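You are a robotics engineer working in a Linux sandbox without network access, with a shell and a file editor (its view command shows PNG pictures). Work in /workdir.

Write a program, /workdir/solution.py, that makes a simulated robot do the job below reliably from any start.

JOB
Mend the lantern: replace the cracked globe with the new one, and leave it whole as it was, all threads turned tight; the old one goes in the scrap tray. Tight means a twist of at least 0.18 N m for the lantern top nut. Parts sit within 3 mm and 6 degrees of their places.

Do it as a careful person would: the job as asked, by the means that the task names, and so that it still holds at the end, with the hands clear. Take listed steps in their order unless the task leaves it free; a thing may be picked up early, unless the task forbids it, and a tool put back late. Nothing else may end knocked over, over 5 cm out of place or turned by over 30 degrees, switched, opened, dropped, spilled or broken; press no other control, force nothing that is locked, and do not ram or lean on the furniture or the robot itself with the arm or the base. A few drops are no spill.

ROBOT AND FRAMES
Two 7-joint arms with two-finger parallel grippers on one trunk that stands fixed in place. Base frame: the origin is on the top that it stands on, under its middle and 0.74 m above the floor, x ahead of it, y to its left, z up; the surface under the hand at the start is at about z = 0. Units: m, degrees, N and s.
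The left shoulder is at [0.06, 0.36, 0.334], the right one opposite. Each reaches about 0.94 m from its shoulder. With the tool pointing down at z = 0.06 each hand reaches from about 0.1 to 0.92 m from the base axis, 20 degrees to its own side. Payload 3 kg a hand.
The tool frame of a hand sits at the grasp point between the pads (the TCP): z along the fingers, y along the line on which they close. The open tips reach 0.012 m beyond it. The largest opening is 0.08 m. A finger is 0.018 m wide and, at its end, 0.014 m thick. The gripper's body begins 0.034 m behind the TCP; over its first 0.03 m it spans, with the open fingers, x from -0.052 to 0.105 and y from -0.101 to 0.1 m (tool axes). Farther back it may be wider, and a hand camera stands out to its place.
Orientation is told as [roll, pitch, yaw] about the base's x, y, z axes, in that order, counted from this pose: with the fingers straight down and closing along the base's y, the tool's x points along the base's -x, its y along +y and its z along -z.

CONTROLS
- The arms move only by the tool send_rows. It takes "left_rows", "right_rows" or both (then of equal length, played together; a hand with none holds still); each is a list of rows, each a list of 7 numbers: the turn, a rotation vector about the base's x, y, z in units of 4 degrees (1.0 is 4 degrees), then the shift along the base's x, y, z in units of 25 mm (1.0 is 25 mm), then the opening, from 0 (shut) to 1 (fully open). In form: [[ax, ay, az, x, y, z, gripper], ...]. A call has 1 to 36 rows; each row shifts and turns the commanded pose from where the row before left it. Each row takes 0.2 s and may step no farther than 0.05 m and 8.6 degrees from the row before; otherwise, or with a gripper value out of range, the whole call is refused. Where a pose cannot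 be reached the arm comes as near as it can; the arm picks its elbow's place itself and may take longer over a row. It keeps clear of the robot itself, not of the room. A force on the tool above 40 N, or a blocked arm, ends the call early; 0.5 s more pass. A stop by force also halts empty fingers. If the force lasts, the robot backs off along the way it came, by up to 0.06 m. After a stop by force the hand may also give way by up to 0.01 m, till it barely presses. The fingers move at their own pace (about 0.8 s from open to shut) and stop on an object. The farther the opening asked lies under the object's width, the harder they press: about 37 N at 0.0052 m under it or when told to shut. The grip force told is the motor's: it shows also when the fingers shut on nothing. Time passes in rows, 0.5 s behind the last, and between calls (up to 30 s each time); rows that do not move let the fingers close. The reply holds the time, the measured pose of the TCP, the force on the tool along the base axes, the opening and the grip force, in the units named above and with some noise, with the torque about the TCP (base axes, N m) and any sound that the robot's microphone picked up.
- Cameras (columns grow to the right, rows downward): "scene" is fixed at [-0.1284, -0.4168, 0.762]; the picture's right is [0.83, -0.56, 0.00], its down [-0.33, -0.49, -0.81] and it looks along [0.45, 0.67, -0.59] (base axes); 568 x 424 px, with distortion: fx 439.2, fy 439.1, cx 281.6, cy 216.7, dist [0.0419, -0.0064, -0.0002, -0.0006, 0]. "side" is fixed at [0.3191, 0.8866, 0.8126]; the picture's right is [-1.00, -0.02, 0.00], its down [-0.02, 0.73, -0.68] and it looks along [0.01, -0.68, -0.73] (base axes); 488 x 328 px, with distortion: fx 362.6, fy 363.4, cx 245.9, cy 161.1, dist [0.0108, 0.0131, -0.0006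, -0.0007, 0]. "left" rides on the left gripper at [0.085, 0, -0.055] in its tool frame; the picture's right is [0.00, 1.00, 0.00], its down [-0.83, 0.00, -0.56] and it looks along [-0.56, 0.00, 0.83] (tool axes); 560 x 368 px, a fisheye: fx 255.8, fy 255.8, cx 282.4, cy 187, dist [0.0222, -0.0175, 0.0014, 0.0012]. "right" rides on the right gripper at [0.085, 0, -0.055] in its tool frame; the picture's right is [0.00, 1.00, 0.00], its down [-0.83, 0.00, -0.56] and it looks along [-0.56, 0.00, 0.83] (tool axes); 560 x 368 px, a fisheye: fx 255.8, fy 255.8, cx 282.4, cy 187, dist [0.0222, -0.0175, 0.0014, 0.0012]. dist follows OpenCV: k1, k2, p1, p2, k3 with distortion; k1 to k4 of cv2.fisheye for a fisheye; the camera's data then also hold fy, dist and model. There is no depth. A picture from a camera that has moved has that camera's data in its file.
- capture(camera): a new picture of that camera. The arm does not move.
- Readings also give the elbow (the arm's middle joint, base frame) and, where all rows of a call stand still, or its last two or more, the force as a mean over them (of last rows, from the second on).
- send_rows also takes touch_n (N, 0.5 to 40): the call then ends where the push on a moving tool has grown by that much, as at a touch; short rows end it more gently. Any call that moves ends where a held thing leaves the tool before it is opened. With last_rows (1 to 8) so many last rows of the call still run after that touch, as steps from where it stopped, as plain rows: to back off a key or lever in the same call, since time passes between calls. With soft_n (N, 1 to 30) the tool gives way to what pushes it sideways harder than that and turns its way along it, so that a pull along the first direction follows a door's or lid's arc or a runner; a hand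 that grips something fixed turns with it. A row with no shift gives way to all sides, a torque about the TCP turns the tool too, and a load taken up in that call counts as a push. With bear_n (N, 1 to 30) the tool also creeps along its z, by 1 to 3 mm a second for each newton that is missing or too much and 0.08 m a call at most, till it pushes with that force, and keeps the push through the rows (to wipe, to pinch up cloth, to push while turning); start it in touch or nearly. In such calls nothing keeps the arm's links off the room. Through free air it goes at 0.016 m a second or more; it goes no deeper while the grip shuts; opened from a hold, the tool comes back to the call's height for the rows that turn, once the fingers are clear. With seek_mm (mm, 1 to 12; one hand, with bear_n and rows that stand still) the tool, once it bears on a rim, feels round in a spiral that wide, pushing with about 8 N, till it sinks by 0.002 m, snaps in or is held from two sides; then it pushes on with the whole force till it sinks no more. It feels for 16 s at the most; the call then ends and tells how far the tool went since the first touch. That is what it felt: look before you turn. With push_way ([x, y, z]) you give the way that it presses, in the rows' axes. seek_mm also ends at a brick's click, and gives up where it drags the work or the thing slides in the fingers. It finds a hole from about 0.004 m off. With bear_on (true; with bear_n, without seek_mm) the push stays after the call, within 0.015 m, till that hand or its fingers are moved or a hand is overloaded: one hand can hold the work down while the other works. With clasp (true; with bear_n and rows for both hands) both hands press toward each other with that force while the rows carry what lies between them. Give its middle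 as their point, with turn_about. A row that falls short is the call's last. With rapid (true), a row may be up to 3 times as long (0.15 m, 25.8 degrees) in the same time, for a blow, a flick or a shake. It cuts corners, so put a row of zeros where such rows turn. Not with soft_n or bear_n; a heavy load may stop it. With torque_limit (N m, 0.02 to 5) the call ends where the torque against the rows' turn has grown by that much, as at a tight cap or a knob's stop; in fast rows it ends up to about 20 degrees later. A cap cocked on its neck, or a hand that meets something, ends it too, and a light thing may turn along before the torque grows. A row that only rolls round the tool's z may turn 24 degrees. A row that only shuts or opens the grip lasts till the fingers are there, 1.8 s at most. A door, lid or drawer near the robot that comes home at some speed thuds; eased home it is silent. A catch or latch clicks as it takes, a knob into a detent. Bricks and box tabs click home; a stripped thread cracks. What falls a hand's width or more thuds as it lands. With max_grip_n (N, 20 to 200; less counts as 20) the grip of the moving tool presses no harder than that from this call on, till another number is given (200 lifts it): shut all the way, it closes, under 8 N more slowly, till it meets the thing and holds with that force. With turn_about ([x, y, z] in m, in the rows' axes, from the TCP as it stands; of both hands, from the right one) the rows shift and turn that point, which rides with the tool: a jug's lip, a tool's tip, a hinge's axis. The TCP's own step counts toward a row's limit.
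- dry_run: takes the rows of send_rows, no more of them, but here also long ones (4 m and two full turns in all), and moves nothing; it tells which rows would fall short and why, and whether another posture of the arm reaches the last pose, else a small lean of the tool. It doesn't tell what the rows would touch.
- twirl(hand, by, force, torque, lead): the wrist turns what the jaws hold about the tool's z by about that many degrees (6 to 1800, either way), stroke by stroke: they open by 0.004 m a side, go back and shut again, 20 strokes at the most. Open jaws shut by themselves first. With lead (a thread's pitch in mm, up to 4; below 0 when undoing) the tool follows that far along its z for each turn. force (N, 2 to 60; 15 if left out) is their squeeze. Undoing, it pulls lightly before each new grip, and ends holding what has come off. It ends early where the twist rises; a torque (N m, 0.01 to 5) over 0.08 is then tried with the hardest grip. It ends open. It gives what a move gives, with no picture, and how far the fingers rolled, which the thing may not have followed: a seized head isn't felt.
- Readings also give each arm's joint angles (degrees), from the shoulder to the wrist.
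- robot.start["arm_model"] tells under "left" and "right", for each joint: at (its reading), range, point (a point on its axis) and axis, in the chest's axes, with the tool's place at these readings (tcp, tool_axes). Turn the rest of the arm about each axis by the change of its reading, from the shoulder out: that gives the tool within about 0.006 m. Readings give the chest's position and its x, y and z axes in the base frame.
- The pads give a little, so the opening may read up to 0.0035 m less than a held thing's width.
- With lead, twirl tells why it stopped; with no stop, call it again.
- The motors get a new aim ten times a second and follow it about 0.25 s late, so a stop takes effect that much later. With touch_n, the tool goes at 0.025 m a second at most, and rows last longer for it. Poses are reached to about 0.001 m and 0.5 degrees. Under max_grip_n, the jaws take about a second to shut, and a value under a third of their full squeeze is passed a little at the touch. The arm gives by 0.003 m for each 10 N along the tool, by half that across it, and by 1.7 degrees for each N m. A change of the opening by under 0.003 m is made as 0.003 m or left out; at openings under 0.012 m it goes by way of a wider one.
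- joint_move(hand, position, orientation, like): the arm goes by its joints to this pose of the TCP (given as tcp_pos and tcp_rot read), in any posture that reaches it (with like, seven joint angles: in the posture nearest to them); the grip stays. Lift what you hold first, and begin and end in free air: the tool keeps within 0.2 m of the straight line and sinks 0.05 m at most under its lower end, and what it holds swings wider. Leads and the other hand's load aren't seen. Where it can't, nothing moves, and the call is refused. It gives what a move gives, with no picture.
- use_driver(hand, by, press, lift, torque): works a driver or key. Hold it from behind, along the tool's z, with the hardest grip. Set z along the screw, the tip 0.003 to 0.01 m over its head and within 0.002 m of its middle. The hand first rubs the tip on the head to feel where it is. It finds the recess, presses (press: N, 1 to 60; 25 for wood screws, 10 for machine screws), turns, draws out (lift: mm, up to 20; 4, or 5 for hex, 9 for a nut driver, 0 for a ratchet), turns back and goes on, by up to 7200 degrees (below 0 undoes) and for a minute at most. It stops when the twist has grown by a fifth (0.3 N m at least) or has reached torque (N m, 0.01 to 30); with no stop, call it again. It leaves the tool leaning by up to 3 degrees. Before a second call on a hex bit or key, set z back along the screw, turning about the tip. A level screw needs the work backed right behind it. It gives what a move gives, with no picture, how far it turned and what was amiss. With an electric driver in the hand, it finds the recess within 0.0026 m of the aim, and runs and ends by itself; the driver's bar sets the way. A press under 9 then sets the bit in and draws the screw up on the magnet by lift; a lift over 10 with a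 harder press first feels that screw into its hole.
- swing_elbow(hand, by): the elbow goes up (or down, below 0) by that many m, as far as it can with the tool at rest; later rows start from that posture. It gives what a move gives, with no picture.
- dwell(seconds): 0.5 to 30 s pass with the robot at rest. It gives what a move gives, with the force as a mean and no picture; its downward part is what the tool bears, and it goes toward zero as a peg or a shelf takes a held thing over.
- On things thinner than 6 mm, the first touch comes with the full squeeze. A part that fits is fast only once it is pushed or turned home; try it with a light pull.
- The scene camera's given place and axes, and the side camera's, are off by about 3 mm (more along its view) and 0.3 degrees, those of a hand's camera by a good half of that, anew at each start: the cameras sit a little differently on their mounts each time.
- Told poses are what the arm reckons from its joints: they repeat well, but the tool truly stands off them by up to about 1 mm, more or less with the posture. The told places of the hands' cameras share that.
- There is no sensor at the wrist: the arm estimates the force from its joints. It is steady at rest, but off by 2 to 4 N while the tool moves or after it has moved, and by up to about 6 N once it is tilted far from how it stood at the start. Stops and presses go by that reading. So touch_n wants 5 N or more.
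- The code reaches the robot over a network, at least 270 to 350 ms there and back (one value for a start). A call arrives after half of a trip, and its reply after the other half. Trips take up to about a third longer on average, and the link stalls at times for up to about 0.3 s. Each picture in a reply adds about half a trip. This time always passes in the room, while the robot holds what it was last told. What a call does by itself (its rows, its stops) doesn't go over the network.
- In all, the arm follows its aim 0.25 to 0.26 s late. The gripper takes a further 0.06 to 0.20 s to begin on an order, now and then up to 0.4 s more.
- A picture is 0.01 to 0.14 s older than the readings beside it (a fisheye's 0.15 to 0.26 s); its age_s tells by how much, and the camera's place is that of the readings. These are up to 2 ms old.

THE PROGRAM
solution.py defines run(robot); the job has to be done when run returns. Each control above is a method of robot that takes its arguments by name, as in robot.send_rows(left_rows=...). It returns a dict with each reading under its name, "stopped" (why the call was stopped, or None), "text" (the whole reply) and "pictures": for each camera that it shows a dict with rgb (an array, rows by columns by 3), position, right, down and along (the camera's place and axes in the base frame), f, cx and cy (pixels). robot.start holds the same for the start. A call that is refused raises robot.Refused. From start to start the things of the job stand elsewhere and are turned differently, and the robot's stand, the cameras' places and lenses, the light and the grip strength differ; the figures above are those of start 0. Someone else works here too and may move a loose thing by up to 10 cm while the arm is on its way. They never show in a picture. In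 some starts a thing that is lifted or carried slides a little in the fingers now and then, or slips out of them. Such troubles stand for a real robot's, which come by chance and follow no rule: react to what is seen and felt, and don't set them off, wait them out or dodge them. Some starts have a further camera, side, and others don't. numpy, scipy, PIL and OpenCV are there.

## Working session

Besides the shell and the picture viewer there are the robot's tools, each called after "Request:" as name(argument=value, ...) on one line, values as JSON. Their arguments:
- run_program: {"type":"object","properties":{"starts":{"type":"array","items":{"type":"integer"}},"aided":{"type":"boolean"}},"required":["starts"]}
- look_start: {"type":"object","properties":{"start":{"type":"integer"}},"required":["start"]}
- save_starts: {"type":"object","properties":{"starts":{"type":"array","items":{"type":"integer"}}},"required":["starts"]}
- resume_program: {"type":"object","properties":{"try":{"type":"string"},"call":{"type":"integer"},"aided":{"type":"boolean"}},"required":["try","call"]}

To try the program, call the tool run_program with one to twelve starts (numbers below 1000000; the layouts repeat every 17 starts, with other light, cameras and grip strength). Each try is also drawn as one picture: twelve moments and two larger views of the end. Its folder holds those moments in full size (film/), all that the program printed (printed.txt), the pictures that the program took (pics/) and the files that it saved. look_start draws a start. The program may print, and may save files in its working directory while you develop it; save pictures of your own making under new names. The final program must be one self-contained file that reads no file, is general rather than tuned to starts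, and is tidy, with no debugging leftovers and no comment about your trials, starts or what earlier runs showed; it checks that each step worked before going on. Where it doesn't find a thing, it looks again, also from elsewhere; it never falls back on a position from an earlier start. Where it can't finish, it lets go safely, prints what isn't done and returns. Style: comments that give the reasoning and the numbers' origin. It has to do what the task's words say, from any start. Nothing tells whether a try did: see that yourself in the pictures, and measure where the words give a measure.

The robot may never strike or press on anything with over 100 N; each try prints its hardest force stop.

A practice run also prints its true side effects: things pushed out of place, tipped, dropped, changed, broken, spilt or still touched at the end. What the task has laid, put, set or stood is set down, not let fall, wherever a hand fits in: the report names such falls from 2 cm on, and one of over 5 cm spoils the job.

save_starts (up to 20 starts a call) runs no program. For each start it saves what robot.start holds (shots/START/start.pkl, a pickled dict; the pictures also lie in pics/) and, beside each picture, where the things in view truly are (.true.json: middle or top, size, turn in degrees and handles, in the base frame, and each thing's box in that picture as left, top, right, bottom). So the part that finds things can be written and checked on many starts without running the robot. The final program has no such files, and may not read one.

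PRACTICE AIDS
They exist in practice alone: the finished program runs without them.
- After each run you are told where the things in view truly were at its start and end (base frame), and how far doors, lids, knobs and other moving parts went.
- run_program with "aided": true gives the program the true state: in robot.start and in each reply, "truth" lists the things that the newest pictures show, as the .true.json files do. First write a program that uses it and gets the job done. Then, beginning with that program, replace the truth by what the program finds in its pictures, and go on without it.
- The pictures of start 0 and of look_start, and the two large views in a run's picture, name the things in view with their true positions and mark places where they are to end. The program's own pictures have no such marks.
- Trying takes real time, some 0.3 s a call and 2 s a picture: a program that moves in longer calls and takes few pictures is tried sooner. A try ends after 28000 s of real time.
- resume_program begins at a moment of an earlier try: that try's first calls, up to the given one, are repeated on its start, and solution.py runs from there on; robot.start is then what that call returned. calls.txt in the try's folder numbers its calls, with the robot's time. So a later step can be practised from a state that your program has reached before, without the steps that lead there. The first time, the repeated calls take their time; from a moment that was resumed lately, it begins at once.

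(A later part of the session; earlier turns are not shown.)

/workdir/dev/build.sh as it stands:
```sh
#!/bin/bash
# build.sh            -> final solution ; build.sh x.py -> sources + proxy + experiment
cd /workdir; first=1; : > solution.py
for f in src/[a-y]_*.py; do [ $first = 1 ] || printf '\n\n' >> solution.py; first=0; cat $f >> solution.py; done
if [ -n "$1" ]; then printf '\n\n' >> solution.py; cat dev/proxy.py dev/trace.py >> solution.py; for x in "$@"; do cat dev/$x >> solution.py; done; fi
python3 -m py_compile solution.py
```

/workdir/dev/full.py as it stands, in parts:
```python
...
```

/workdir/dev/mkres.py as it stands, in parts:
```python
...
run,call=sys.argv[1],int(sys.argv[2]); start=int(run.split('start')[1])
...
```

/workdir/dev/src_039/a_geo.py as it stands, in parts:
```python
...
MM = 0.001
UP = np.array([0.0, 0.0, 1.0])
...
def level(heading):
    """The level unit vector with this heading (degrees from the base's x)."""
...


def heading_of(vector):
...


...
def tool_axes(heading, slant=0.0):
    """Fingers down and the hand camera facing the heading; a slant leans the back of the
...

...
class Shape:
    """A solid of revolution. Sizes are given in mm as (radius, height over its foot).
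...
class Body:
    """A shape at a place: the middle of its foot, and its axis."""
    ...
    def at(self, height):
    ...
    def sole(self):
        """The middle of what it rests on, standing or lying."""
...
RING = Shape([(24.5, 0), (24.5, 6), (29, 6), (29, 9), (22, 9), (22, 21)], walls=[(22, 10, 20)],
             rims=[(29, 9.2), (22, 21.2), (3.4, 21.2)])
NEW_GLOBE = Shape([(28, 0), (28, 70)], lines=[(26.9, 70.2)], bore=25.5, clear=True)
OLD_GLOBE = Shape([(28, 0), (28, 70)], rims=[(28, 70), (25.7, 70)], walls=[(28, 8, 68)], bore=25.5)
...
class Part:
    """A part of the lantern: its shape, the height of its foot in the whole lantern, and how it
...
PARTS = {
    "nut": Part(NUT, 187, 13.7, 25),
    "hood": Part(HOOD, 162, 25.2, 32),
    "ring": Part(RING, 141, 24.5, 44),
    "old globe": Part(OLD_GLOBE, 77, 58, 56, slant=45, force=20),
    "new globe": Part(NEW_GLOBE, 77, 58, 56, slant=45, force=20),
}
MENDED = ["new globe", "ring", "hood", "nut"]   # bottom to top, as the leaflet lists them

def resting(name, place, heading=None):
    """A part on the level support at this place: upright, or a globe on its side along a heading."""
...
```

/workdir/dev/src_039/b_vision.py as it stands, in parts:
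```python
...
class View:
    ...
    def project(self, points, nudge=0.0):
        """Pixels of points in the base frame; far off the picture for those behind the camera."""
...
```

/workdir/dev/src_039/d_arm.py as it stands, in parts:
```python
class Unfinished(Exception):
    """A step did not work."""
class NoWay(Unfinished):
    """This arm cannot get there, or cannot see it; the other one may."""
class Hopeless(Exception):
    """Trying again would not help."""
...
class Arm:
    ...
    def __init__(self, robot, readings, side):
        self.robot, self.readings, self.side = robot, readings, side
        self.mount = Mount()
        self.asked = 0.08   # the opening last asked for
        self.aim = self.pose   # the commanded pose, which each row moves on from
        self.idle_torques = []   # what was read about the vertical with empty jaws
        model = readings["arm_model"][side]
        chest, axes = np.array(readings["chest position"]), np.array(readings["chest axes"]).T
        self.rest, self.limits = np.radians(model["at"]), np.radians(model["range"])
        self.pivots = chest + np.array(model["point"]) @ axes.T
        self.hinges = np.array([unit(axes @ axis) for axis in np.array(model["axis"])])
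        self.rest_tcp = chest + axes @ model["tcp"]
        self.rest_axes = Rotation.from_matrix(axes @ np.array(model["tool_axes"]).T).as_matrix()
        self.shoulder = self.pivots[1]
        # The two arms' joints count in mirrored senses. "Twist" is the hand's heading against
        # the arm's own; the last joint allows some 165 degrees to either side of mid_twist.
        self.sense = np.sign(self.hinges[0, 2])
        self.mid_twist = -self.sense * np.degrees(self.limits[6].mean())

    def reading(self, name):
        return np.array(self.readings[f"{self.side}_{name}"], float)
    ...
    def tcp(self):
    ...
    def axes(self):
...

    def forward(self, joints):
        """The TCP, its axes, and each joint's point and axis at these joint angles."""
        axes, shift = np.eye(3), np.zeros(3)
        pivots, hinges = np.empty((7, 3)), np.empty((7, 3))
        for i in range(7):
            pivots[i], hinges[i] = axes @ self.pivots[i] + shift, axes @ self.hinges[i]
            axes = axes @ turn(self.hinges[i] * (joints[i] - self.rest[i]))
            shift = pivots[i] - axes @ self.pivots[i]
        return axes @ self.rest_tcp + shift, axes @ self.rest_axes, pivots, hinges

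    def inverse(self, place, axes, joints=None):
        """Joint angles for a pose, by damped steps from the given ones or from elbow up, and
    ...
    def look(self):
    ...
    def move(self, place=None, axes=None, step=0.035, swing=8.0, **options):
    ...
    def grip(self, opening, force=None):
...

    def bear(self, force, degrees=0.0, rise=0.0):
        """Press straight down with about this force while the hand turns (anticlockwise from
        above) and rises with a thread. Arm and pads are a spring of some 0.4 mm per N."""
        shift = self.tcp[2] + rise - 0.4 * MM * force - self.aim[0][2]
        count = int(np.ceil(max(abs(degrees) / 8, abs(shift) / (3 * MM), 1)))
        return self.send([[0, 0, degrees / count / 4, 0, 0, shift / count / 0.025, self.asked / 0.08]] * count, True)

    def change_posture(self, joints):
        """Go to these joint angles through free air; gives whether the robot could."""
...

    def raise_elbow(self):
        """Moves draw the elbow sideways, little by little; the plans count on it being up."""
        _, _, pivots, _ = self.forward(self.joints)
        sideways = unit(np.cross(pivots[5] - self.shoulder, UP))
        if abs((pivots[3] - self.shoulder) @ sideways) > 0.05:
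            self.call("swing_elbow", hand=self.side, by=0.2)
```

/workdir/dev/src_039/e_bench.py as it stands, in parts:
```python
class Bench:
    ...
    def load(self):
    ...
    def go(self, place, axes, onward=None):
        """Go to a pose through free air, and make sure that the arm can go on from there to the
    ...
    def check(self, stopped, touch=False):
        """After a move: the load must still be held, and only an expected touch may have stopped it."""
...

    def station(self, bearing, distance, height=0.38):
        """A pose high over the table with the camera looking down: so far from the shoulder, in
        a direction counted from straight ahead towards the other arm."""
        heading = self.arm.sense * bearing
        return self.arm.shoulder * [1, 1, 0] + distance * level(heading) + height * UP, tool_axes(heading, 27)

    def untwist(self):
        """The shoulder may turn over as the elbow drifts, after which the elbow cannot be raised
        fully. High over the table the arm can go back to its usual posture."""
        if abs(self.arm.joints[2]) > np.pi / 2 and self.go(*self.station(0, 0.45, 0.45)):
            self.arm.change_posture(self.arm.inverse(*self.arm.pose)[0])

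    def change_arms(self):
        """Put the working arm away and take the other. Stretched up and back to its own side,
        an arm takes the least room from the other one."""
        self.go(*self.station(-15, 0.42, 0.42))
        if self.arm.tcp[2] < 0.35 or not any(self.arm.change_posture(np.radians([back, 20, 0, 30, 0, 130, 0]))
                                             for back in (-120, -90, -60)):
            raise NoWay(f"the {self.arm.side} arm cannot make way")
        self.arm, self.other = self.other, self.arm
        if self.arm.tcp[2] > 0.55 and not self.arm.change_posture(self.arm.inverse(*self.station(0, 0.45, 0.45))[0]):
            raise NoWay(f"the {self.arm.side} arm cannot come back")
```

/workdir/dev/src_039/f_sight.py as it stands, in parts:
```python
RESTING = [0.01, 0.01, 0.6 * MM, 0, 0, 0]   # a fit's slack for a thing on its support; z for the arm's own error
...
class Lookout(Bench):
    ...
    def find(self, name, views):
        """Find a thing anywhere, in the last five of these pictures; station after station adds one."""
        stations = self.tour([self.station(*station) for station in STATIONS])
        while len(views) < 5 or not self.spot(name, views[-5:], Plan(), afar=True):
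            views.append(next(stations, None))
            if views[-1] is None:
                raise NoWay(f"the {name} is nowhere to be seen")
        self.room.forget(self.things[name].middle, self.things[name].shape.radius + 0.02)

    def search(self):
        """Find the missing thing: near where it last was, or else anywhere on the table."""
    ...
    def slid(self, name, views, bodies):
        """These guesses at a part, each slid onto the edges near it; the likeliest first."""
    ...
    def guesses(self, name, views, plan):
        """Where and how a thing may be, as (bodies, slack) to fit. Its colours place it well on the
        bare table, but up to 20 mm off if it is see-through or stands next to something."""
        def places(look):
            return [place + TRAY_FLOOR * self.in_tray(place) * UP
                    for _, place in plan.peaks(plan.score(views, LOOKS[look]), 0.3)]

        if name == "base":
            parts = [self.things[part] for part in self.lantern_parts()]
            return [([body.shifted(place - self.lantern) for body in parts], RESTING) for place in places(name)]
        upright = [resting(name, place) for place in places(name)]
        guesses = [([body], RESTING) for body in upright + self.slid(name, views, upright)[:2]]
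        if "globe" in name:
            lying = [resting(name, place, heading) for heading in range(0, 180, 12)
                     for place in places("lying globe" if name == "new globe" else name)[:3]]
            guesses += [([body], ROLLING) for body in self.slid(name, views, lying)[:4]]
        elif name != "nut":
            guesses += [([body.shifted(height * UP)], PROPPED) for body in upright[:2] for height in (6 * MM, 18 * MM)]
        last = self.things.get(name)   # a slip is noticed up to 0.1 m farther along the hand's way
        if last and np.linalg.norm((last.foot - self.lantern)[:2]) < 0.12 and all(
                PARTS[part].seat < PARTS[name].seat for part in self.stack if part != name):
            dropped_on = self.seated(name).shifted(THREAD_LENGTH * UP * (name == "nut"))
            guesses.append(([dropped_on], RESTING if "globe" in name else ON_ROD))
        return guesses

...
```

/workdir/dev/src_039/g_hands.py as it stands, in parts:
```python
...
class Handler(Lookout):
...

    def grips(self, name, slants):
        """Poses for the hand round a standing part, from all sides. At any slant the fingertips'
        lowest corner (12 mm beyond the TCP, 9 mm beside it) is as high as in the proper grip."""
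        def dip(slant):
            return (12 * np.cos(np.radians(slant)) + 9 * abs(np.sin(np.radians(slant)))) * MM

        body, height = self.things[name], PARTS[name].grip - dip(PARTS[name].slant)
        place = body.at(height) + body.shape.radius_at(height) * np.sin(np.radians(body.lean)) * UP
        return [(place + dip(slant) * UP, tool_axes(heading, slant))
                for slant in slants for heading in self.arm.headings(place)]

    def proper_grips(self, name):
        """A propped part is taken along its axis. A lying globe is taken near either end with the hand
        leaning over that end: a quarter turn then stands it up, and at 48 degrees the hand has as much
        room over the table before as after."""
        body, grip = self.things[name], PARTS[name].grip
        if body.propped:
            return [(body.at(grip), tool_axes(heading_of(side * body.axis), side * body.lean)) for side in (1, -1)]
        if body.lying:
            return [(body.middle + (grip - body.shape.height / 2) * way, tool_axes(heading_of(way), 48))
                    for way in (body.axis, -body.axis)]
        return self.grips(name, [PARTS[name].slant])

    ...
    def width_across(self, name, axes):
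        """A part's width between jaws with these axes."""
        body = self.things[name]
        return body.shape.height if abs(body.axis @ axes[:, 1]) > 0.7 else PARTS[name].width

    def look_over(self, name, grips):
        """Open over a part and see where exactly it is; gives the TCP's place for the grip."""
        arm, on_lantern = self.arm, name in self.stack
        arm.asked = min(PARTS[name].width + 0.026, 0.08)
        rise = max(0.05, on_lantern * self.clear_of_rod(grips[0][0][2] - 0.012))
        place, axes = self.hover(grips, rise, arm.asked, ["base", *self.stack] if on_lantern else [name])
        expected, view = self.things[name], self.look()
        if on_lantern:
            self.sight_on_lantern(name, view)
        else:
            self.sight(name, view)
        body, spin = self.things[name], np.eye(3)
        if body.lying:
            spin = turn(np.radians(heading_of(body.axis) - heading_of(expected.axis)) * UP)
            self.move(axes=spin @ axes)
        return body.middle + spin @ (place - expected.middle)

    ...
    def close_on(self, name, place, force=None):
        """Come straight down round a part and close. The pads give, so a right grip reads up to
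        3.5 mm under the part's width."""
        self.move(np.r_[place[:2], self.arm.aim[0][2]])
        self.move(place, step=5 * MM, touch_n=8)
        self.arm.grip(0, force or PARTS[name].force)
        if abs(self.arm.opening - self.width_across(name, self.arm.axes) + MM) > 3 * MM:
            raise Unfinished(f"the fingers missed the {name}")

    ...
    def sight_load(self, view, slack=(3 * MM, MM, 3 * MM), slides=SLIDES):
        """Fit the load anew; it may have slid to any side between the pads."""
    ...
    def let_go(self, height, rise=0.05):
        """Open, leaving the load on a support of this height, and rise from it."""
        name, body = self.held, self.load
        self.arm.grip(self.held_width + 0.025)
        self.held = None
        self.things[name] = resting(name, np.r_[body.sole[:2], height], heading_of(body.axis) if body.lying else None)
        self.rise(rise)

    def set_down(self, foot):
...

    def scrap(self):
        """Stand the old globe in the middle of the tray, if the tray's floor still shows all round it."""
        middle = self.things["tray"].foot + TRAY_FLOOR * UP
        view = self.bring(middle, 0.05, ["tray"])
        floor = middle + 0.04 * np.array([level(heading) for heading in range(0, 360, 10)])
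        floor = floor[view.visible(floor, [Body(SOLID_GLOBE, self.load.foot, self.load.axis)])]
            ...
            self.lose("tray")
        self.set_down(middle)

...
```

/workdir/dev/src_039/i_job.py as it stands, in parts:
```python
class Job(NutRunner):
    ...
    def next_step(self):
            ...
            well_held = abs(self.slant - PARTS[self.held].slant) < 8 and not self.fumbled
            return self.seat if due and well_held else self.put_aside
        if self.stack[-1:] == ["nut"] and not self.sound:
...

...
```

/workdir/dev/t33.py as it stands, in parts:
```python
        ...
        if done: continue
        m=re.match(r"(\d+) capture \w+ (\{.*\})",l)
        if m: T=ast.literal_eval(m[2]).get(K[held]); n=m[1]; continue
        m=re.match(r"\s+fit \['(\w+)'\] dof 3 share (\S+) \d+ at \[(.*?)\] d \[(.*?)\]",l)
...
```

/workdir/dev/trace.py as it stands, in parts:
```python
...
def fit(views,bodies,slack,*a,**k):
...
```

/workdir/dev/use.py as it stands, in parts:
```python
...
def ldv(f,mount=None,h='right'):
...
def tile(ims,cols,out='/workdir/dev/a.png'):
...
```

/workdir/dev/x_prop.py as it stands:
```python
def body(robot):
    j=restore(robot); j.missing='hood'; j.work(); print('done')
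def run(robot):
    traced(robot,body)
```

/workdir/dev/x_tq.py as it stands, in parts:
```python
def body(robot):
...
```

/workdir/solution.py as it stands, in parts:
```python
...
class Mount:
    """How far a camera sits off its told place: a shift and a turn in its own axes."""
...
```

```bash
cd /workdir && python3 - <<'E'
import re
def sub(f,a,b,n=1):
    s=open('src/'+f).read(); assert s.count(a)==n,(f,a,s.count(a)); open('src/'+f,'w').write(s.replace(a,b))
sub('a_geo.py','''NEW_GLOBE = Shape(''','''UPTURNED_RING = Shape([(22, 0), (22, 12), (29, 12), (29, 15), (24, 15), (24, 21)], rims=[(29, 15), (24, 21)])
NEW_GLOBE = Shape(''')
sub('a_geo.py','''MENDED = [''','''UPTURNED = Part(UPTURNED_RING, 141, 20, 58)   # a ring that has fallen on its head is held by its flange
MENDED = [''')

# station, home and park become the arm's own
sub('e_bench.py','''    def station(self, bearing, distance, height=0.38):
        """A pose high over the table with the camera looking down: so far from the shoulder, in
        a direction counted from straight ahead towards the other arm."""
        heading = self.arm.sense * bearing
        return self.arm.shoulder * [1, 1, 0] + distance * level(heading) + height * UP, tool_axes(heading, 27)

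''','')
sub('e_bench.py','self.go(*self.station(0, 0.45, 0.45))','self.go(*self.arm.home)')
sub('e_bench.py','''        """Put the working arm away and take the other. Stretched up and back to its own side,
        an arm takes the least room from the other one."""
        self.go(*self.station(-15, 0.42, 0.42))
        if self.arm.tcp[2] < 0.35 or not any(self.arm.change_posture(np.radians([back, 20, 0, 30, 0, 130, 0]))
                                             for back in (-120, -90, -60)):
''','''        """Put the working arm away and take the other."""
        self.go(*self.arm.station(-15, 0.42, 0.42))
        if not self.arm.park():
''')
sub('e_bench.py','self.arm.change_posture(self.arm.inverse(*self.station(0, 0.45, 0.45))[0])','self.arm.go_home()')
sub('f_sight.py','self.go(*self.station(-15','self.go(*self.arm.station(-15')
sub('f_sight.py','[self.station(*station)','[self.arm.station(*station)')
sub('d_arm.py','''        self.mid_twist = -self.sense * np.degrees(self.limits[6].mean())
''','''        self.mid_twist = -self.sense * np.degrees(self.limits[6].mean())
        self.home = self.station(0, 0.45, 0.45)
''')
sub('d_arm.py','''    def forward(self, joints):''','''    def station(self, bearing, distance, height=0.38):
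        """A pose high over the table with the camera looking down: so far from the shoulder, in
        a direction counted from straight ahead towards the other arm."""
        heading = self.sense * bearing
        return self.shoulder * [1, 1, 0] + distance * level(heading) + height * UP, tool_axes(heading, 27)

    def forward(self, joints):''')
sub('d_arm.py','''    def raise_elbow(self):''','''    def go_home(self):
        return self.change_posture(self.inverse(*self.home)[0])

    def park(self):
        """Stretched up and back to its own side, an arm takes the least room from the other one."""
        postures = (np.radians([back, 20, 0, 30, 0, 130, 0]) for back in (-120, -90, -60))
        return self.tcp[2] > 0.35 and any(self.change_posture(joints) for joints in postures)

    def face_other(self, roll):
        """Point the hand level at the other arm's side, 70 mm short of the plane between them. At
        this reach and height the joints are at ease, and the palm is 50 mm over the tallest thing."""
        outward = -90 * self.sense
        joints, _ = self.inverse(np.array([0.52, 0, 0.42]) + 0.07 * level(outward), tool_axes(outward, 90))
        joints[6] -= np.radians(roll)
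        return self.change_posture(joints)

    def raise_elbow(self):''')

sub('f_sight.py','''        if "globe" in name:
            lying =''','''        if name == "ring":
            upturned = [Body(UPTURNED_RING, body.foot) for body in upright]
            guesses += [([body], RESTING) for body in upturned + self.slid(name, views, upturned)[:2]]
        if "globe" in name:
            lying =''')

sub('g_hands.py','''    def grips(self, name, slants):''','''    def part(self, name):
        """How a part is to be held, the way up that it now is."""
        return UPTURNED if self.things[name].shape is UPTURNED_RING else PARTS[name]

    def grips(self, name, slants):''')
sub('g_hands.py','self.things[name], PARTS[name].grip - dip(','self.things[name], self.part(name).grip - dip(')
sub('g_hands.py','body, grip = self.things[name], PARTS[name].grip','body, grip = self.things[name], self.part(name).grip')
sub('g_hands.py','> 0.7 else PARTS[name].width','> 0.7 else self.part(name).width')
sub('g_hands.py','min(PARTS[name].width + 0.026','min(self.part(name).width + 0.026')
sub('g_hands.py','''        name, body = self.held, self.load
        self.arm.grip(self.held_width + 0.025)
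        self.held = None
        self.things[name] = resting(name, np.r_[body.sole[:2], height], heading_of(body.axis) if body.lying else None)
''','''        name, body = self.held, self.load
        self.arm.grip(self.held_width + 0.025)
        self.held = None
        placed = resting(name, np.r_[body.sole[:2], height], heading_of(body.axis) if body.lying else None)
        self.things[name] = Body(body.shape, placed.foot) if body.shape is UPTURNED_RING else placed
''')
sub('g_hands.py','''    def scrap(self):''','''    def turn_over(self):
        """Over the table a hand cannot lean far enough to turn the ring over, so the ring changes
        hands. They meet face to face, a quarter turn apart so that the fingers pass each other.
        The taker then only sets it down: the job stays with the arm that has it in reach."""
        giver, taker, ring = self.arm, self.other, PARTS["ring"]
        if not (self.go(*giver.home) and taker.go_home()):
            raise NoWay("the hands cannot come together")
        try:
            self.fumbled = True   # if this fails, it is tried next with a fresh grip
            if not (giver.face_other(0) and taker.face_other(90)):
                raise Unfinished("the hands cannot face each other")
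            self.sight_load(giver.look())
            place, taker.asked = self.load.at(RING.height - ring.grip), ring.width + 0.026
            self.check(taker.move(place - 0.04 * taker.axes[:, 2]) or taker.move(place, step=5 * MM, touch_n=10))
            taker.grip(0, ring.force)
            if not taker.holds(ring.width):
                raise Unfinished("the other hand missed the ring")
            self.arm, self.other, self.wrong_arm = taker, giver, True
            self.in_hand, self.held_width = Body(RING, ring.grip * UP, -UP), taker.opening
        finally:
            idle = self.other
            idle.grip(0.08)
            idle.move(idle.tcp - 0.08 * idle.axes[:, 2])
            if not (idle.go_home() and self.arm.go_home() and idle.park()):
                raise Hopeless("the arms cannot get away from each other")
        self.check(None)

    def scrap(self):''')
sub('g_hands.py','''        """Come straight down round a part and close. The pads give, so a right grip reads up to
        3.5 mm under the part's width."""''','''        """Come straight down round a part and close."""''')
sub('g_hands.py','if abs(self.arm.opening - self.width_across(name, self.arm.axes) + MM) > 3 * MM:','if not self.arm.holds(self.width_across(name, self.arm.axes)):')
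sub('d_arm.py','''    def bear(self, force''','''    def holds(self, width):
        """Whether the jaws have closed on something this wide. The pads give, so a right grip
        reads up to 3.5 mm under the width."""
        return abs(self.opening - width + MM) < 3 * MM

    def bear(self, force''')
sub('i_job.py','''            return self.seat if due''','''            if well_held and self.in_hand.shape is UPTURNED_RING:
                return self.turn_over
            return self.seat if due''')
E
grep -n "\.station(" src/*.py dev/full.py dev/trace.py; dev/build.sh; python3 dev/lint.py; cp dev/final_039.py solution.py
cat > dev/t56.py <<'E'
# margin between the upright and upturned ring models in all saved ring searches and close looks
exec(open('/workdir/dev/t21.py').read().split("if __name__")[0])
import sys
def side(f):
    d=pickle.load(open(f,'rb')); s=d['state']; return min(('left','right'),key=lambda h:np.linalg.norm(np.array(s[h+'_tcp_pos'])-d['pic']['position']))
SH={n:v for n,v in globals().items() if isinstance(v,Shape)}
def one(run):
    F=pickle.load(open(f'/workdir/runs/{run}/fits.pkl','rb')); out=[]; best={}
    for f in F:
        if f['shapes']==['RING'] and abs(f['poses'][0][0][2])<0.006 and f['share']>0.5 and f['slack'][3]==0 and f['slack'][0]==0.01:
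            k=tuple(f['views'])
            if k not in best or f['share']>best[k]['share']: best[k]=f
    for k,f in best.items():
        mt=Mount(); mt.error=f['mount']
        try: V=[ldv(f'/workdir/runs/{run}/v{n:04d}.pkl',mt,side(f'/workdir/runs/{run}/v{n:04d}.pkl')) for n in k]
        except Exception as e: continue
        others=[Body(SH[o[0]],o[1],o[2]) for o in f['others'] if o[0] in SH]
        r=[fit(V,[Body(S,f['poses'][0][0]*[1,1,0])],RESTING,others=others,reaches=(12,8,4,2.5,2)) for S in (RING,UPTURNED_RING)]
        out.append((run,k[0],len(k),r[0].share,r[0].count,r[1].share,r[1].count))
    return out
if __name__=='__main__':
    from multiprocessing import Pool
    runs=[r.split('/')[-2] for r in sorted(glob.glob('/workdir/runs/0[23]*_start*/fits.pkl')) if r.split('/')[-2]>='026']
    with Pool(2) as p: R=sum(p.map(one,runs),[])
    pickle.dump(R,open('/workdir/dev/t56.pkl','wb'))
    for r in R:
        if r[2]>1 or r[3]-r[5]<0.15: print('%s %d n%d up %.2f %d  turned %.2f %d'%r)
    d=np.array([r[3]-r[5] for r in R if r[2]==1]); print(len(d),np.percentile(d,[0,5,25,50,100]))
E
time python3 dev/t56.py
```

```text
src/d_arm.py:47:        self.home = self.station(0, 0.45, 0.45)
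src/e_bench.py:194:        self.go(*self.arm.station(-15, 0.42, 0.42))
src/f_sight.py:68:        self.go(*self.arm.station(-15, 0.42, 0.42))
src/f_sight.py:92:        stations = self.tour([self.arm.station(*station) for station in STATIONS])
028_start52 384 n3 up 0.67 138  turned 0.67 122
028_start52 466 n3 up 0.68 134  turned 0.64 120
028_start62 411 n3 up 0.80 270  turned 0.32 232
029_start56 421 n4 up 0.89 330  turned 0.44 283
029_start59 500 n4 up 0.88 330  turned 0.44 284
030_start82 457 n4 up 0.83 326  turned 0.42 283
031_start87 513 n4 up 0.91 341  turned 0.33 287
032_start204 420 n4 up 0.91 341  turned 0.40 287
034_start214 444 n4 up 0.91 342  turned 0.44 289
034_start215 414 n4 up 0.88 323  turned 0.46 283
034_start220 441 n4 up 0.63 343  turned 0.85 286
034_start220 469 n4 up 0.63 344  turned 0.89 284
034_start220 497 n4 up 0.65 344  turned 0.86 284
034_start220 525 n4 up 0.64 344  turned 0.83 284
034_start220 553 n4 up 0.64 344  turned 0.88 284
036_start232 437 n4 up 0.89 340  turned 0.36 287
037_start243 439 n4 up 0.92 327  turned 0.43 285
199 [0.28 0.35 0.4  0.44 0.59]
real	0m6.517s
user	0m11.734s
sys	0m0.363s
```

```bash
cd /workdir && grep -E "^(384|38[5-9]|39[0-9]) capture" runs/028_start52/log.txt | cut -c1-330; cat runs/028_start52/printed.txt | cut -c1-200 | head; cat > dev/t57.py <<'E'
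exec(open('/workdir/dev/use.py').read())
F=pickle.load(open('/workdir/runs/028_start52/fits.pkl','rb'))
f=max([f for f in F if f['views'] and f['views'][0]==384 and f['shapes']==['RING']],key=lambda f:f['share']); mt=Mount(); mt.error=f['mount']
V=[ldv(f'/workdir/runs/028_start52/v{k:04d}.pkl',mt) for k in f['views']]
tile([cv2.resize(cv2.getRectSubPix(v.rgb[:,:,::-1].astype(np.uint8),(110,110),tuple(map(float,v.project(f['poses'][0][0])))),(380,380),interpolation=cv2.INTER_CUBIC) for v in V],3)
E
python3 dev/t57.py; python3 dev/mkres.py 034_start220 436; sed -i "s/j.missing='hood'/j.missing='ring'/" dev/x_prop.py; dev/build.sh x_state.py x_prop.py; cat dev/full.py > /dev/null; python3 - <<'E'
s=open('/workdir/dev/full.py').read()
open('/workdir/dev/logs.py','w').write(s.split('def run(robot)')[0])
E
dev/build.sh logs.py x_state.py x_prop.py
```

```text
384 capture right {'base': (279, 79, 99, -41, 0), 'new': (278, 79, 112, -106, 0), 'ring': (486, 190, 11, 98, 0), 'hood': (519, -141, 13, -64, 0), 'nut': (460, -21, 7, -58, 0), 'cra': (270, -164, 39, -61, 0), 'tray': (270, -160, 15, -90, 0)}
388 capture right {'base': (279, 79, 99, -41, 0), 'new': (278, 79, 112, -106, 0), 'ring': (486, 190, 11, 98, 0), 'hood': (519, -141, 13, -64, 0), 'nut': (460, -21, 7, -58, 0), 'cra': (270, -164, 39, -61, 0), 'tray': (270, -160, 15, -90, 0)}
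394 capture right {'base': (279, 79, 99, -41, 0), 'new': (278, 79, 112, -106, 0), 'ring': (486, 190, 11, 98, 0), 'hood': (519, -141, 13, -64, 0), 'nut': (460, -21, 7, -58, 0), 'cra': (270, -164, 39, -61, 0), 'tray': (270, -160, 15, -90, 0)}
Trying again: the ring slipped out of the fingers.
Trying again: the ring is not where it was.
Trying again: the hand was stopped: the force on the tool changed by as much as was asked.
Trying again: the ring is not where it was.
Trying again: the ring is not where it was.
Trying again: the right hand finds no clear way to [0.48 0.19 0.02].
Trying again: the left hand finds no clear way to [0.48 0.19 0.02].
Trying again: the right hand finds no clear way to [0.48 0.19 0.02].
Trying again: the left hand finds no clear way to [0.48 0.19 0.02].
Trying again: the right hand finds no clear way to [0.48 0.19 0.02].
['new globe'] {'base': [0.318, 0.11520000000000001, 0.0008], 'tray': [0.3187, -0.2112, 0.0], 'nut': [0.4379, -0.0234, 0.0004], 'hood': [0.4074, 0.0039, 0.0013000000000000002], 'old globe': [0.3182, -0.2112, 0.0043], 'new globe': [0.318, 0.11520000000000001, 0.0778], 'ring': [0.5384, -0.164, 0.0]}
```

View /workdir/dev/a.png

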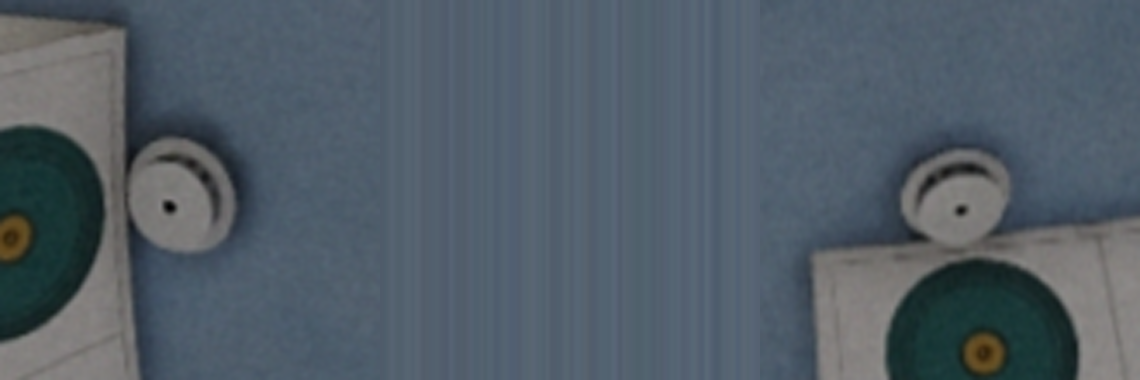

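Request:
resume_program(try="034_start220", call=436, aided=true)

```text
start 220: the program ran to its end; ended at 1396 s after 445 calls; force stops 0; side effects: none; picture: runs/040_start220/film.png
truly, at the start (base frame, m): gas lantern base middle [0.319, 0.116, 0.099], turned -140.0 degrees; new globe middle [0.41, 0.209, 0.035], turned -98.0 degrees; lantern hood middle [0.319, 0.116, 0.174], turned -140.0 degrees; lantern top nut middle [0.319, 0.116, 0.193], turned -140.0 degrees; cracked globe middle [0.319, 0.116, 0.112], turned -140.0 degrees; scrap tray top [0.32, -0.21, 0.004], turned -90.0 degrees; leaflet middle [0.666, 0.193, 0.133], turned -92.0 degrees
truly, at the end (base frame, m): gas lantern base middle [0.321, 0.116, 0.099], turned -142.0 degrees; new globe middle [0.321, 0.115, 0.112], turned -112.0 degrees; vent ring middle [0.321, 0.115, 0.151], turned 58.0 degrees; lantern hood middle [0.321, 0.116, 0.174], turned -146.0 degrees; lantern top nut middle [0.321, 0.116, 0.193], turned -101.0 degrees; cracked globe middle [0.319, -0.211, 0.039], turned -171.0 degrees; scrap tray top [0.32, -0.21, 0.004], turned -90.0 degrees; leaflet middle [0.666, 0.193, 0.133], turned -92.0 degrees; scrap tray middle [0.32, -0.21, 0.015], turned -90.0 degrees
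Trying again: the hood is not where it was.
The nut is tight: it stood a twist of 0.33 and then of 0.33 N m.
done
```

```bash
cd /workdir; grep -n "^STEP" runs/040_start220/log.txt | cut -c1-110; awk '/^STEP turn_over/{p=1} /^STEP change_arms/{if(p)exit} p' runs/040_start220/log.txt | grep -v " dry " | cut -c1-260
```

```text
1:STEP search right held None stack ['new globe'] trouble None {'base': [318.0, 115.2, 0.8], 'tray': [318.7, -
35:STEP pick right held None stack ['new globe'] trouble None {'base': [318.0, 115.2, 0.8], 'tray': [318.7, -2
49:STEP turn_over right held ring stack ['new globe'] trouble None {'base': [318.0, 115.2, 0.8], 'tray': [318.
69:STEP put_aside left held ring stack ['new globe'] trouble None {'base': [318.0, 115.2, 0.8], 'tray': [318.7
86:STEP change_arms left held None stack ['new globe'] trouble None {'base': [318.0, 115.2, 0.8], 'tray': [318
93:STEP pick right held None stack ['new globe'] trouble None {'base': [318.0, 115.2, 0.8], 'tray': [318.7, -2
107:STEP seat right held ring stack ['new globe'] trouble None {'base': [318.0, 115.2, 0.8], 'tray': [318.7, -
128:STEP pick right held None stack ['new globe', 'ring'] trouble None {'base': [318.2, 115.4, 0.9], 'tray': [
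140:STEP back_off right held None stack ['new globe', 'ring'] trouble Unfinished('the hood is not where it was
144:STEP search right held None stack ['new globe', 'ring'] trouble None {'base': [318.2, 115.4, 0.9], 'tray':
177:STEP pick right held None stack ['new globe', 'ring'] trouble None {'base': [318.2, 115.4, 0.9], 'tray': [
191:STEP seat right held hood stack ['new globe', 'ring'] trouble None {'base': [318.2, 115.4, 0.9], 'tray': [
235:STEP pick right held None stack ['new globe', 'ring', 'hood'] trouble None {'base': [317.9, 115.9, 0.4], '
249:STEP seat right held nut stack ['new globe', 'ring', 'hood'] trouble None {'base': [317.9, 115.9, 0.4], 't
269:STEP tighten right held None stack ['new globe', 'ring', 'hood', 'nut'] trouble None {'base': [318.3, 115.
563:STEP inspect right held None stack ['new globe', 'ring', 'hood', 'nut'] trouble None {'base': [320.3, 115.
580:STEP None right held None stack ['new globe', 'ring', 'hood', 'nut'] trouble None {'base': [320.1, 114.7, 
STEP turn_over right held ring stack ['new globe'] trouble None {'base': [318.0, 115.2, 0.8], 'tray': [318.7, -211.2, 0.0], 'nut': [437.9, -23.4, 0.4], 'hood': [407.4, 3.9, 1.3], 'old globe': [318.2, -211.2, 4.3], 'new globe': [318.0, 115.2, 77.8]}
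30 t745.3 send_rows r 12  [0.5343, -0.1571, 0.4509] [0.2, -0.2, -156.9] F [-0.1, 0.6, -1.2] Mz 0.05 w 0.0554 31.1 q [43, -9, -18, 111, -3, 78, -178] 
32 t750.1 send_rows r 18  [0.5198, -0.2841, 0.4493] [0.0, 16.8, 77.3] F [-0.1, -0.6, 1.0] Mz 0.08 w 0.0554 30.7 q [23, -13, -6, 115, -16, 86, -58] 
34 t753.6 send_rows r 11  [0.5105, -0.3608, 0.4506] [0.0, 27.1, -0.1] F [-0.2, 0.3, -2.7] Mz 0.0 w 0.0554 30.9 q [12, -2, -12, 100, 0, 108, 0] 
35 t758.1 joint_move l 0  [0.5089, 0.3599, 0.4498] [0.0, 27.1, -0.1] F [-0.1, -0.8, -0.5] Mz 0.03 w 0.0799 0.1 q [-8, -2, 8, 101, 0, 108, 0] 
36 t761.6 joint_move r 0  [0.5198, -0.0698, 0.4205] [60.3, 90.0, -29.7] F [0.5, 3.1, -5.1] Mz 0.06 w 0.0554 30.9 q [17, -6, -5, 135, 97, 80, 50] 
37 t765.0 joint_move l 0  [0.52, 0.07, 0.4198] [-90.2, -0.1, 0.2] F [-0.3, -1.9, -2.4] Mz 0.03 w 0.0799 0.0 q [12, -6, 0, 135, 98, 81, -40] 
38 capture right {'base': (319, 116, 99, -139, 0), 'new': (319, 116, 112, -109, 0), 'ring': (520, -60, 421, 0, 90), 'hood': (408, 5, 20, -166, 11), 'nut': (438, -23, 7, -104, 0), 'cra': (319, -211, 39, -171, 0)}
   fit ['UPTURNED_RING'] dof 3 share 0.84 166 at [518.83 -50.81 420.56] d [-1.48 -0.98  1.08] tilt [  0.1 -57.3] sd [0.1  0.05 0.12]
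39 t767.1 send_rows l 3  [0.5183, -0.0079, 0.4204] [-90.1, -0.1, 0.0] F [-1.0, -0.9, -3.0] Mz -0.01 w 0.07 0.1 q [17, -2, 6, 130, 105, 73, -41] 
40 t769.6 send_rows l 8 {'touch_n': 10} [0.5188, -0.047, 0.4202] [-90.1, -0.2, 0.2] F [0.0, -0.4, -2.5] Mz 0.05 w 0.07 0.0 q [19, 1, 8, 127, 108, 69, -42] 
41 t771.7 send_rows l 1 {'max_grip_n': 200} [0.5188, -0.0469, 0.4202] [-90.1, -0.2, 0.2] F [0.0, -0.7, -2.3] Mz 0.1 w 0.042 30.4 q [19, 1, 8, 127, 108, 69, -42] 
42 t773.2 send_rows r 1  [0.5197, -0.0699, 0.4205] [55.7, 90.0, -34.2] F [0.5, 2.7, -5.1] Mz 0.05 w 0.0795 0.0 q [17, -6, -5, 135, 97, 80, 50] 
43 t774.8 send_rows r 3  [0.5195, -0.1507, 0.4204] [43.6, 90.0, -46.4] F [0.2, 2.4, -4.7] Mz -0.01 w 0.0795 0.1 q [11, -7, -11, 137, 90, 88, 50] 
44 t778.0 joint_move r 0  [0.5088, -0.3601, 0.4503] [-0.1, 26.8, -0.2] F [-0.3, 0.2, -1.9] Mz 0.02 w 0.0795 0.0 q [10, -2, -10, 101, 0, 108, 0] 
45 t781.6 joint_move l 0  [0.5095, 0.3599, 0.4504] [0.1, 27.1, 0.0] F [0.3, -1.1, -1.8] Mz -0.03 w 0.042 30.5 q [6, -2, -5, 100, 0, 108, 0] 
46 t786.5 joint_move r 0  [-0.1979, -0.8057, 0.7063] [0.1, -0.1, -120.2] F [0.0, 0.6, -1.0] Mz -0.1 w 0.0795 0.1 q [-114, 21, -12, 29, 6, 130, -2] 
STEP put_aside left held ring stack ['new globe'] trouble None {'base': [318.0, 115.2, 0.8], 'tray': [318.7, -211.2, 0.0], 'nut': [437.9, -23.4, 0.4], 'hood': [407.4, 3.9, 1.3], 'old globe': [318.2, -211.2, 4.3], 'new globe': [318.0, 115.2, 77.8]}
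49 t791.3 send_rows l 14  [0.498, -0.1054, 0.4502] [0.0, -0.1, -16.8] F [-0.7, -0.1, -1.6] Mz 0.11 w 0.042 30.8 q [31, 15, 19, 82, -5, 84, 33] 
51 t795.0 send_rows l 12  [0.4974, -0.1054, 0.054] [-0.1, -0.1, -16.9] F [-1.7, -0.4, -1.1] Mz -0.1 w 0.0416 29.5 q [34, 40, 13, 106, -14, 36, 39] 
52 capture left {'base': (319, 116, 99, -139, 0), 'new': (319, 116, 112, -109, 0), 'ring': (499, -105, 34, 28, 0), 'hood': (408, 5, 20, -166, 11), 'nut': (438, -23, 7, -104, 0), 'cra': (319, -211, 39, -171, 0), 'tray': (320, -210, 15, -90, 0)}
   fit ['RING'] dof 3 share 0.31 140 at [ 497.1  -105.51   29.08] d [-0.33 -0.05 -0.42] tilt [-0.07  0.12] sd [0.25 0.12 0.26]
   fit ['RING'] dof 3 share 0.36 141 at [ 499.92 -106.75   23.72] d [ 2.49 -1.3  -2.78] tilt [-0.07  0.12] sd [0.24 0.12 0.26]
   fit ['RING'] dof 3 share 0.93 149 at [ 497.74 -105.39   21.75] d [ 0.31  0.06 -1.75] tilt [-0.07  0.12] sd [0.12 0.06 0.12]
53 t796.9 send_rows l 1  [0.4974, -0.105, 0.0542] [-0.1, 0.0, -16.8] F [-1.2, -0.7, -1.1] Mz -0.1 w 0.0416 30.1 q [34, 40, 13, 106, -14, 36, 39] 
54 t801.0 send_rows l 14 {'touch_n': 6} [0.4984, -0.105, 0.0305] [-0.1, 0.0, -16.8] F [-0.2, -1.7, 0.1] Mz 0.07 w 0.0416 29.8 q [35, 43, 12, 105, -15, 34, 39] stopped in row 14 (left hand): the force on the tool changed by as much as was asked; the commanded p
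LOWER ring -1.8 in_hand [-0.27  0.16 32.25]
55 t802.5 send_rows l 1  [0.4984, -0.1051, 0.0304] [-0.1, 0.0, -16.8] F [0.0, -1.9, -0.3] Mz 0.06 w 0.0666 0.1 q [35, 43, 12, 105, -15, 34, 39] 
56 t804.4 send_rows l 5  [0.4973, -0.1041, 0.0802] [-0.1, 0.0, -16.8] F [0.5, -1.6, -2.1] Mz 0.07 w 0.0666 0.1 q [34, 37, 14, 107, -13, 38, 38] 
57 capture left {'base': (319, 116, 99, -139, 0), 'new': (319, 116, 112, -109, 0), 'ring': (499, -105, 11, 28, 0), 'hood': (408, 5, 20, -166, 11), 'nut': (438, -23, 7, -104, 0), 'cra': (319, -211, 39, -171, 0), 'tray': (320, -210, 15, -90, 0)}
   fit ['RING'] dof 3 share 0.92 171 at [ 497.94 -105.29   -1.53] d [-0.75 -0.31 -1.53] tilt [0. 0.] sd [0.12 0.07 0.19]
```

```bash
cd /workdir && cat > dev/t58.py <<'E'
import glob,re,ast
K={'ring':'ring','hood':'hood','nut':'nut','new globe':'new','old globe':'cra'}
for f in sorted(glob.glob('/workdir/runs/0[2-4]*_start*/log.txt')):
    L=open(f).read().split('\n'); P=open(f.replace('log.txt','printed.txt')).read()
    for i,l in enumerate(L):
        m=l.startswith('STEP back_off') and re.search(r"the ([a-z ]*?) slipped",l)
        if m:
            z=[re.search(r"\[([-\d.]+), ([-\d.]+), ([-\d.]+)\]",x) for x in L[max(0,i-3):i] if 'send_rows' in x]
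            t=None
            for x in L[i:i+60]:
                if ' capture ' in x:
                    d=ast.literal_eval(x[x.index('{'):])
                    if K[m[1]] in d: t=d[K[m[1]]]; break
            print(f.split('/')[-2],m[1],'tcp z',z[-1][3] if z else None,t,'DONE' if 'Done' in P or 'done\n' in P else 'fail')
E
python3 dev/t58.py
```

```text
023_start45 nut tcp z 0.153 (227, 109, 7, 161, 0) fail
028_start46 new globe tcp z 0.0755 (435, -39, 28, -18, 90) DONE
028_start52 ring tcp z 0.2447 (486, 190, 11, 98, 0) fail
028_start58 hood tcp z 0.1708 (498, -247, 13, -94, 0) DONE
030_start71 hood tcp z 0.2378 (382, 157, 175, -55, 0) DONE
030_start72 old globe tcp z 0.1849 (283, 115, 112, -53, 0) fail
030_start97 nut tcp z 0.0441 (366, 43, 7, -152, 0) DONE
031_start72 nut tcp z 0.2429 (283, 114, 199, -80, 0) DONE
031_start72 hood tcp z 0.2274 (283, 113, 175, -53, 0) DONE
031_start87 old globe tcp z 0.2179 (216, 124, 112, -146, 0) DONE
031_start87 ring tcp z 0.0645 (532, -68, 11, -98, 0) DONE
031_start87 nut tcp z 0.0535 (555, -175, 7, 176, 0) DONE
031_start96 new globe tcp z 0.2013 (-3284, -15279, -60745, -126, 99) fail
032_start204 ring tcp z 0.0491 (406, 56, 11, -5, 0) DONE
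032_start212 hood tcp z 0.2377 (282, 84, 175, -136, 0) DONE
032_start94 hood tcp z 0.2104 (273, 80, 175, -139, 0) DONE
034_start214 ring tcp z 0.1554 (476, -167, 11, -108, 0) DONE
034_start217 hood tcp z 0.2439 (203, 94, 175, -88, 0) DONE
034_start217 hood tcp z 0.056 (586, -145, 13, -136, 0) DONE
034_start220 hood tcp z 0.2437 (408, 5, 20, -166, 11) fail
034_start220 ring tcp z 0.2161 (535, -157, 11, -110, 180) fail
034_start223 hood tcp z 0.2455 (385, -107, 19, -20, 168) fail
036_start223 new globe tcp z 0.1862 (329, 163, 28, -169, 90) fail
036_start229 hood tcp z 0.222 (284, 70, 175, -153, 0) DONE
036_start229 hood tcp z 0.0806 (468, -22, 23, -146, 14) DONE
036_start232 ring tcp z 0.0502 (486, -211, 11, -114, 0) DONE
036_start233 new globe tcp z 0.0768 (487, 175, 28, -10, 90) DONE
037_start223 nut tcp z 0.0441 (502, -85, 7, -165, 0) DONE
037_start223 nut tcp z 0.0374 (502, -85, 7, -164, 0) DONE
```

```bash
cd /workdir && grep -n "slipped" runs/034_start223/log.txt | cut -c1-400; awk '/slipped/{p=1} p' runs/034_start223/log.txt | grep " capture " | head -5 | cut -c1-300; cat > dev/t57.py <<'E'
exec(open('/workdir/dev/use.py').read())
import re
L=open('/workdir/runs/034_start223/log.txt').read(); L=L[L.index('slipped'):]
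ks=[int(k) for k in re.findall(r'\n(\d+) capture',L)][:4]
V=[ldv(f'/workdir/runs/034_start223/v{k:04d}.pkl') for k in ks]
tile([cv2.resize(cv2.getRectSubPix(v.rgb[:,:,::-1].astype(np.uint8),(110,110),tuple(map(float,v.project(np.array([0.385,-0.107,0.019]))))),(380,380),interpolation=cv2.INTER_CUBIC) for v in V],4)
E
python3 dev/t57.py
```

```text
617:STEP back_off right held None stack ['new globe', 'ring'] trouble Unfinished('the hood slipped out of the fingers') {'base': [207.7, 117.0, 0.6], 'tray': [335.0, -95.0, 0.0], 'nut': [568.0, -142.5, 0.5], 'old globe': [334.5, -95.1, 4.2], 'new globe': [207.7, 117.0, 77.6], 'ring': [207.7, 117.0, 141.6], 'hood': [358.5, -74.2, 0.0]}
511 capture right {'base': (208, 119, 99, -153, 0), 'new': (208, 119, 112, 84, 0), 'ring': (208, 118, 152, -47, 0), 'hood': (385, -107, 19, -20, 168), 'nut': (568, -140, 7, 42, 0), 'cra': (309, -89, 39, 170, 0), 'tray': (339, -91, 15, -63, 0)}
516 capture right {'base': (208, 119, 99, -153, 0), 'new': (208, 119, 112, 84, 0), 'ring': (208, 118, 152, -47, 0), 'hood': (385, -107, 19, -20, 168), 'nut': (568, -140, 7, 42, 0), 'cra': (309, -89, 39, 170, 0), 'tray': (339, -91, 15, -63, 0)}
523 capture right {'base': (208, 119, 99, -153, 0), 'new': (208, 119, 112, 84, 0), 'ring': (208, 118, 152, -47, 0), 'hood': (385, -107, 19, -20, 168), 'nut': (568, -140, 7, 42, 0), 'cra': (309, -89, 39, 170, 0), 'tray': (339, -91, 15, -63, 0)}
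528 capture right {'base': (208, 119, 99, -153, 0), 'new': (208, 119, 112, 84, 0), 'ring': (208, 118, 152, -47, 0), 'hood': (385, -107, 19, -20, 168), 'nut': (568, -140, 7, 42, 0), 'cra': (309, -89, 39, 170, 0), 'tray': (339, -91, 15, -63, 0)}
535 capture right {'base': (208, 119, 99, -153, 0), 'new': (208, 119, 112, 84, 0), 'ring': (208, 118, 152, -47, 0), 'hood': (385, -107, 19, -20, 168), 'nut': (568, -140, 7, 42, 0), 'cra': (309, -89, 39, 170, 0), 'tray': (339, -91, 15, -63, 0)}
```

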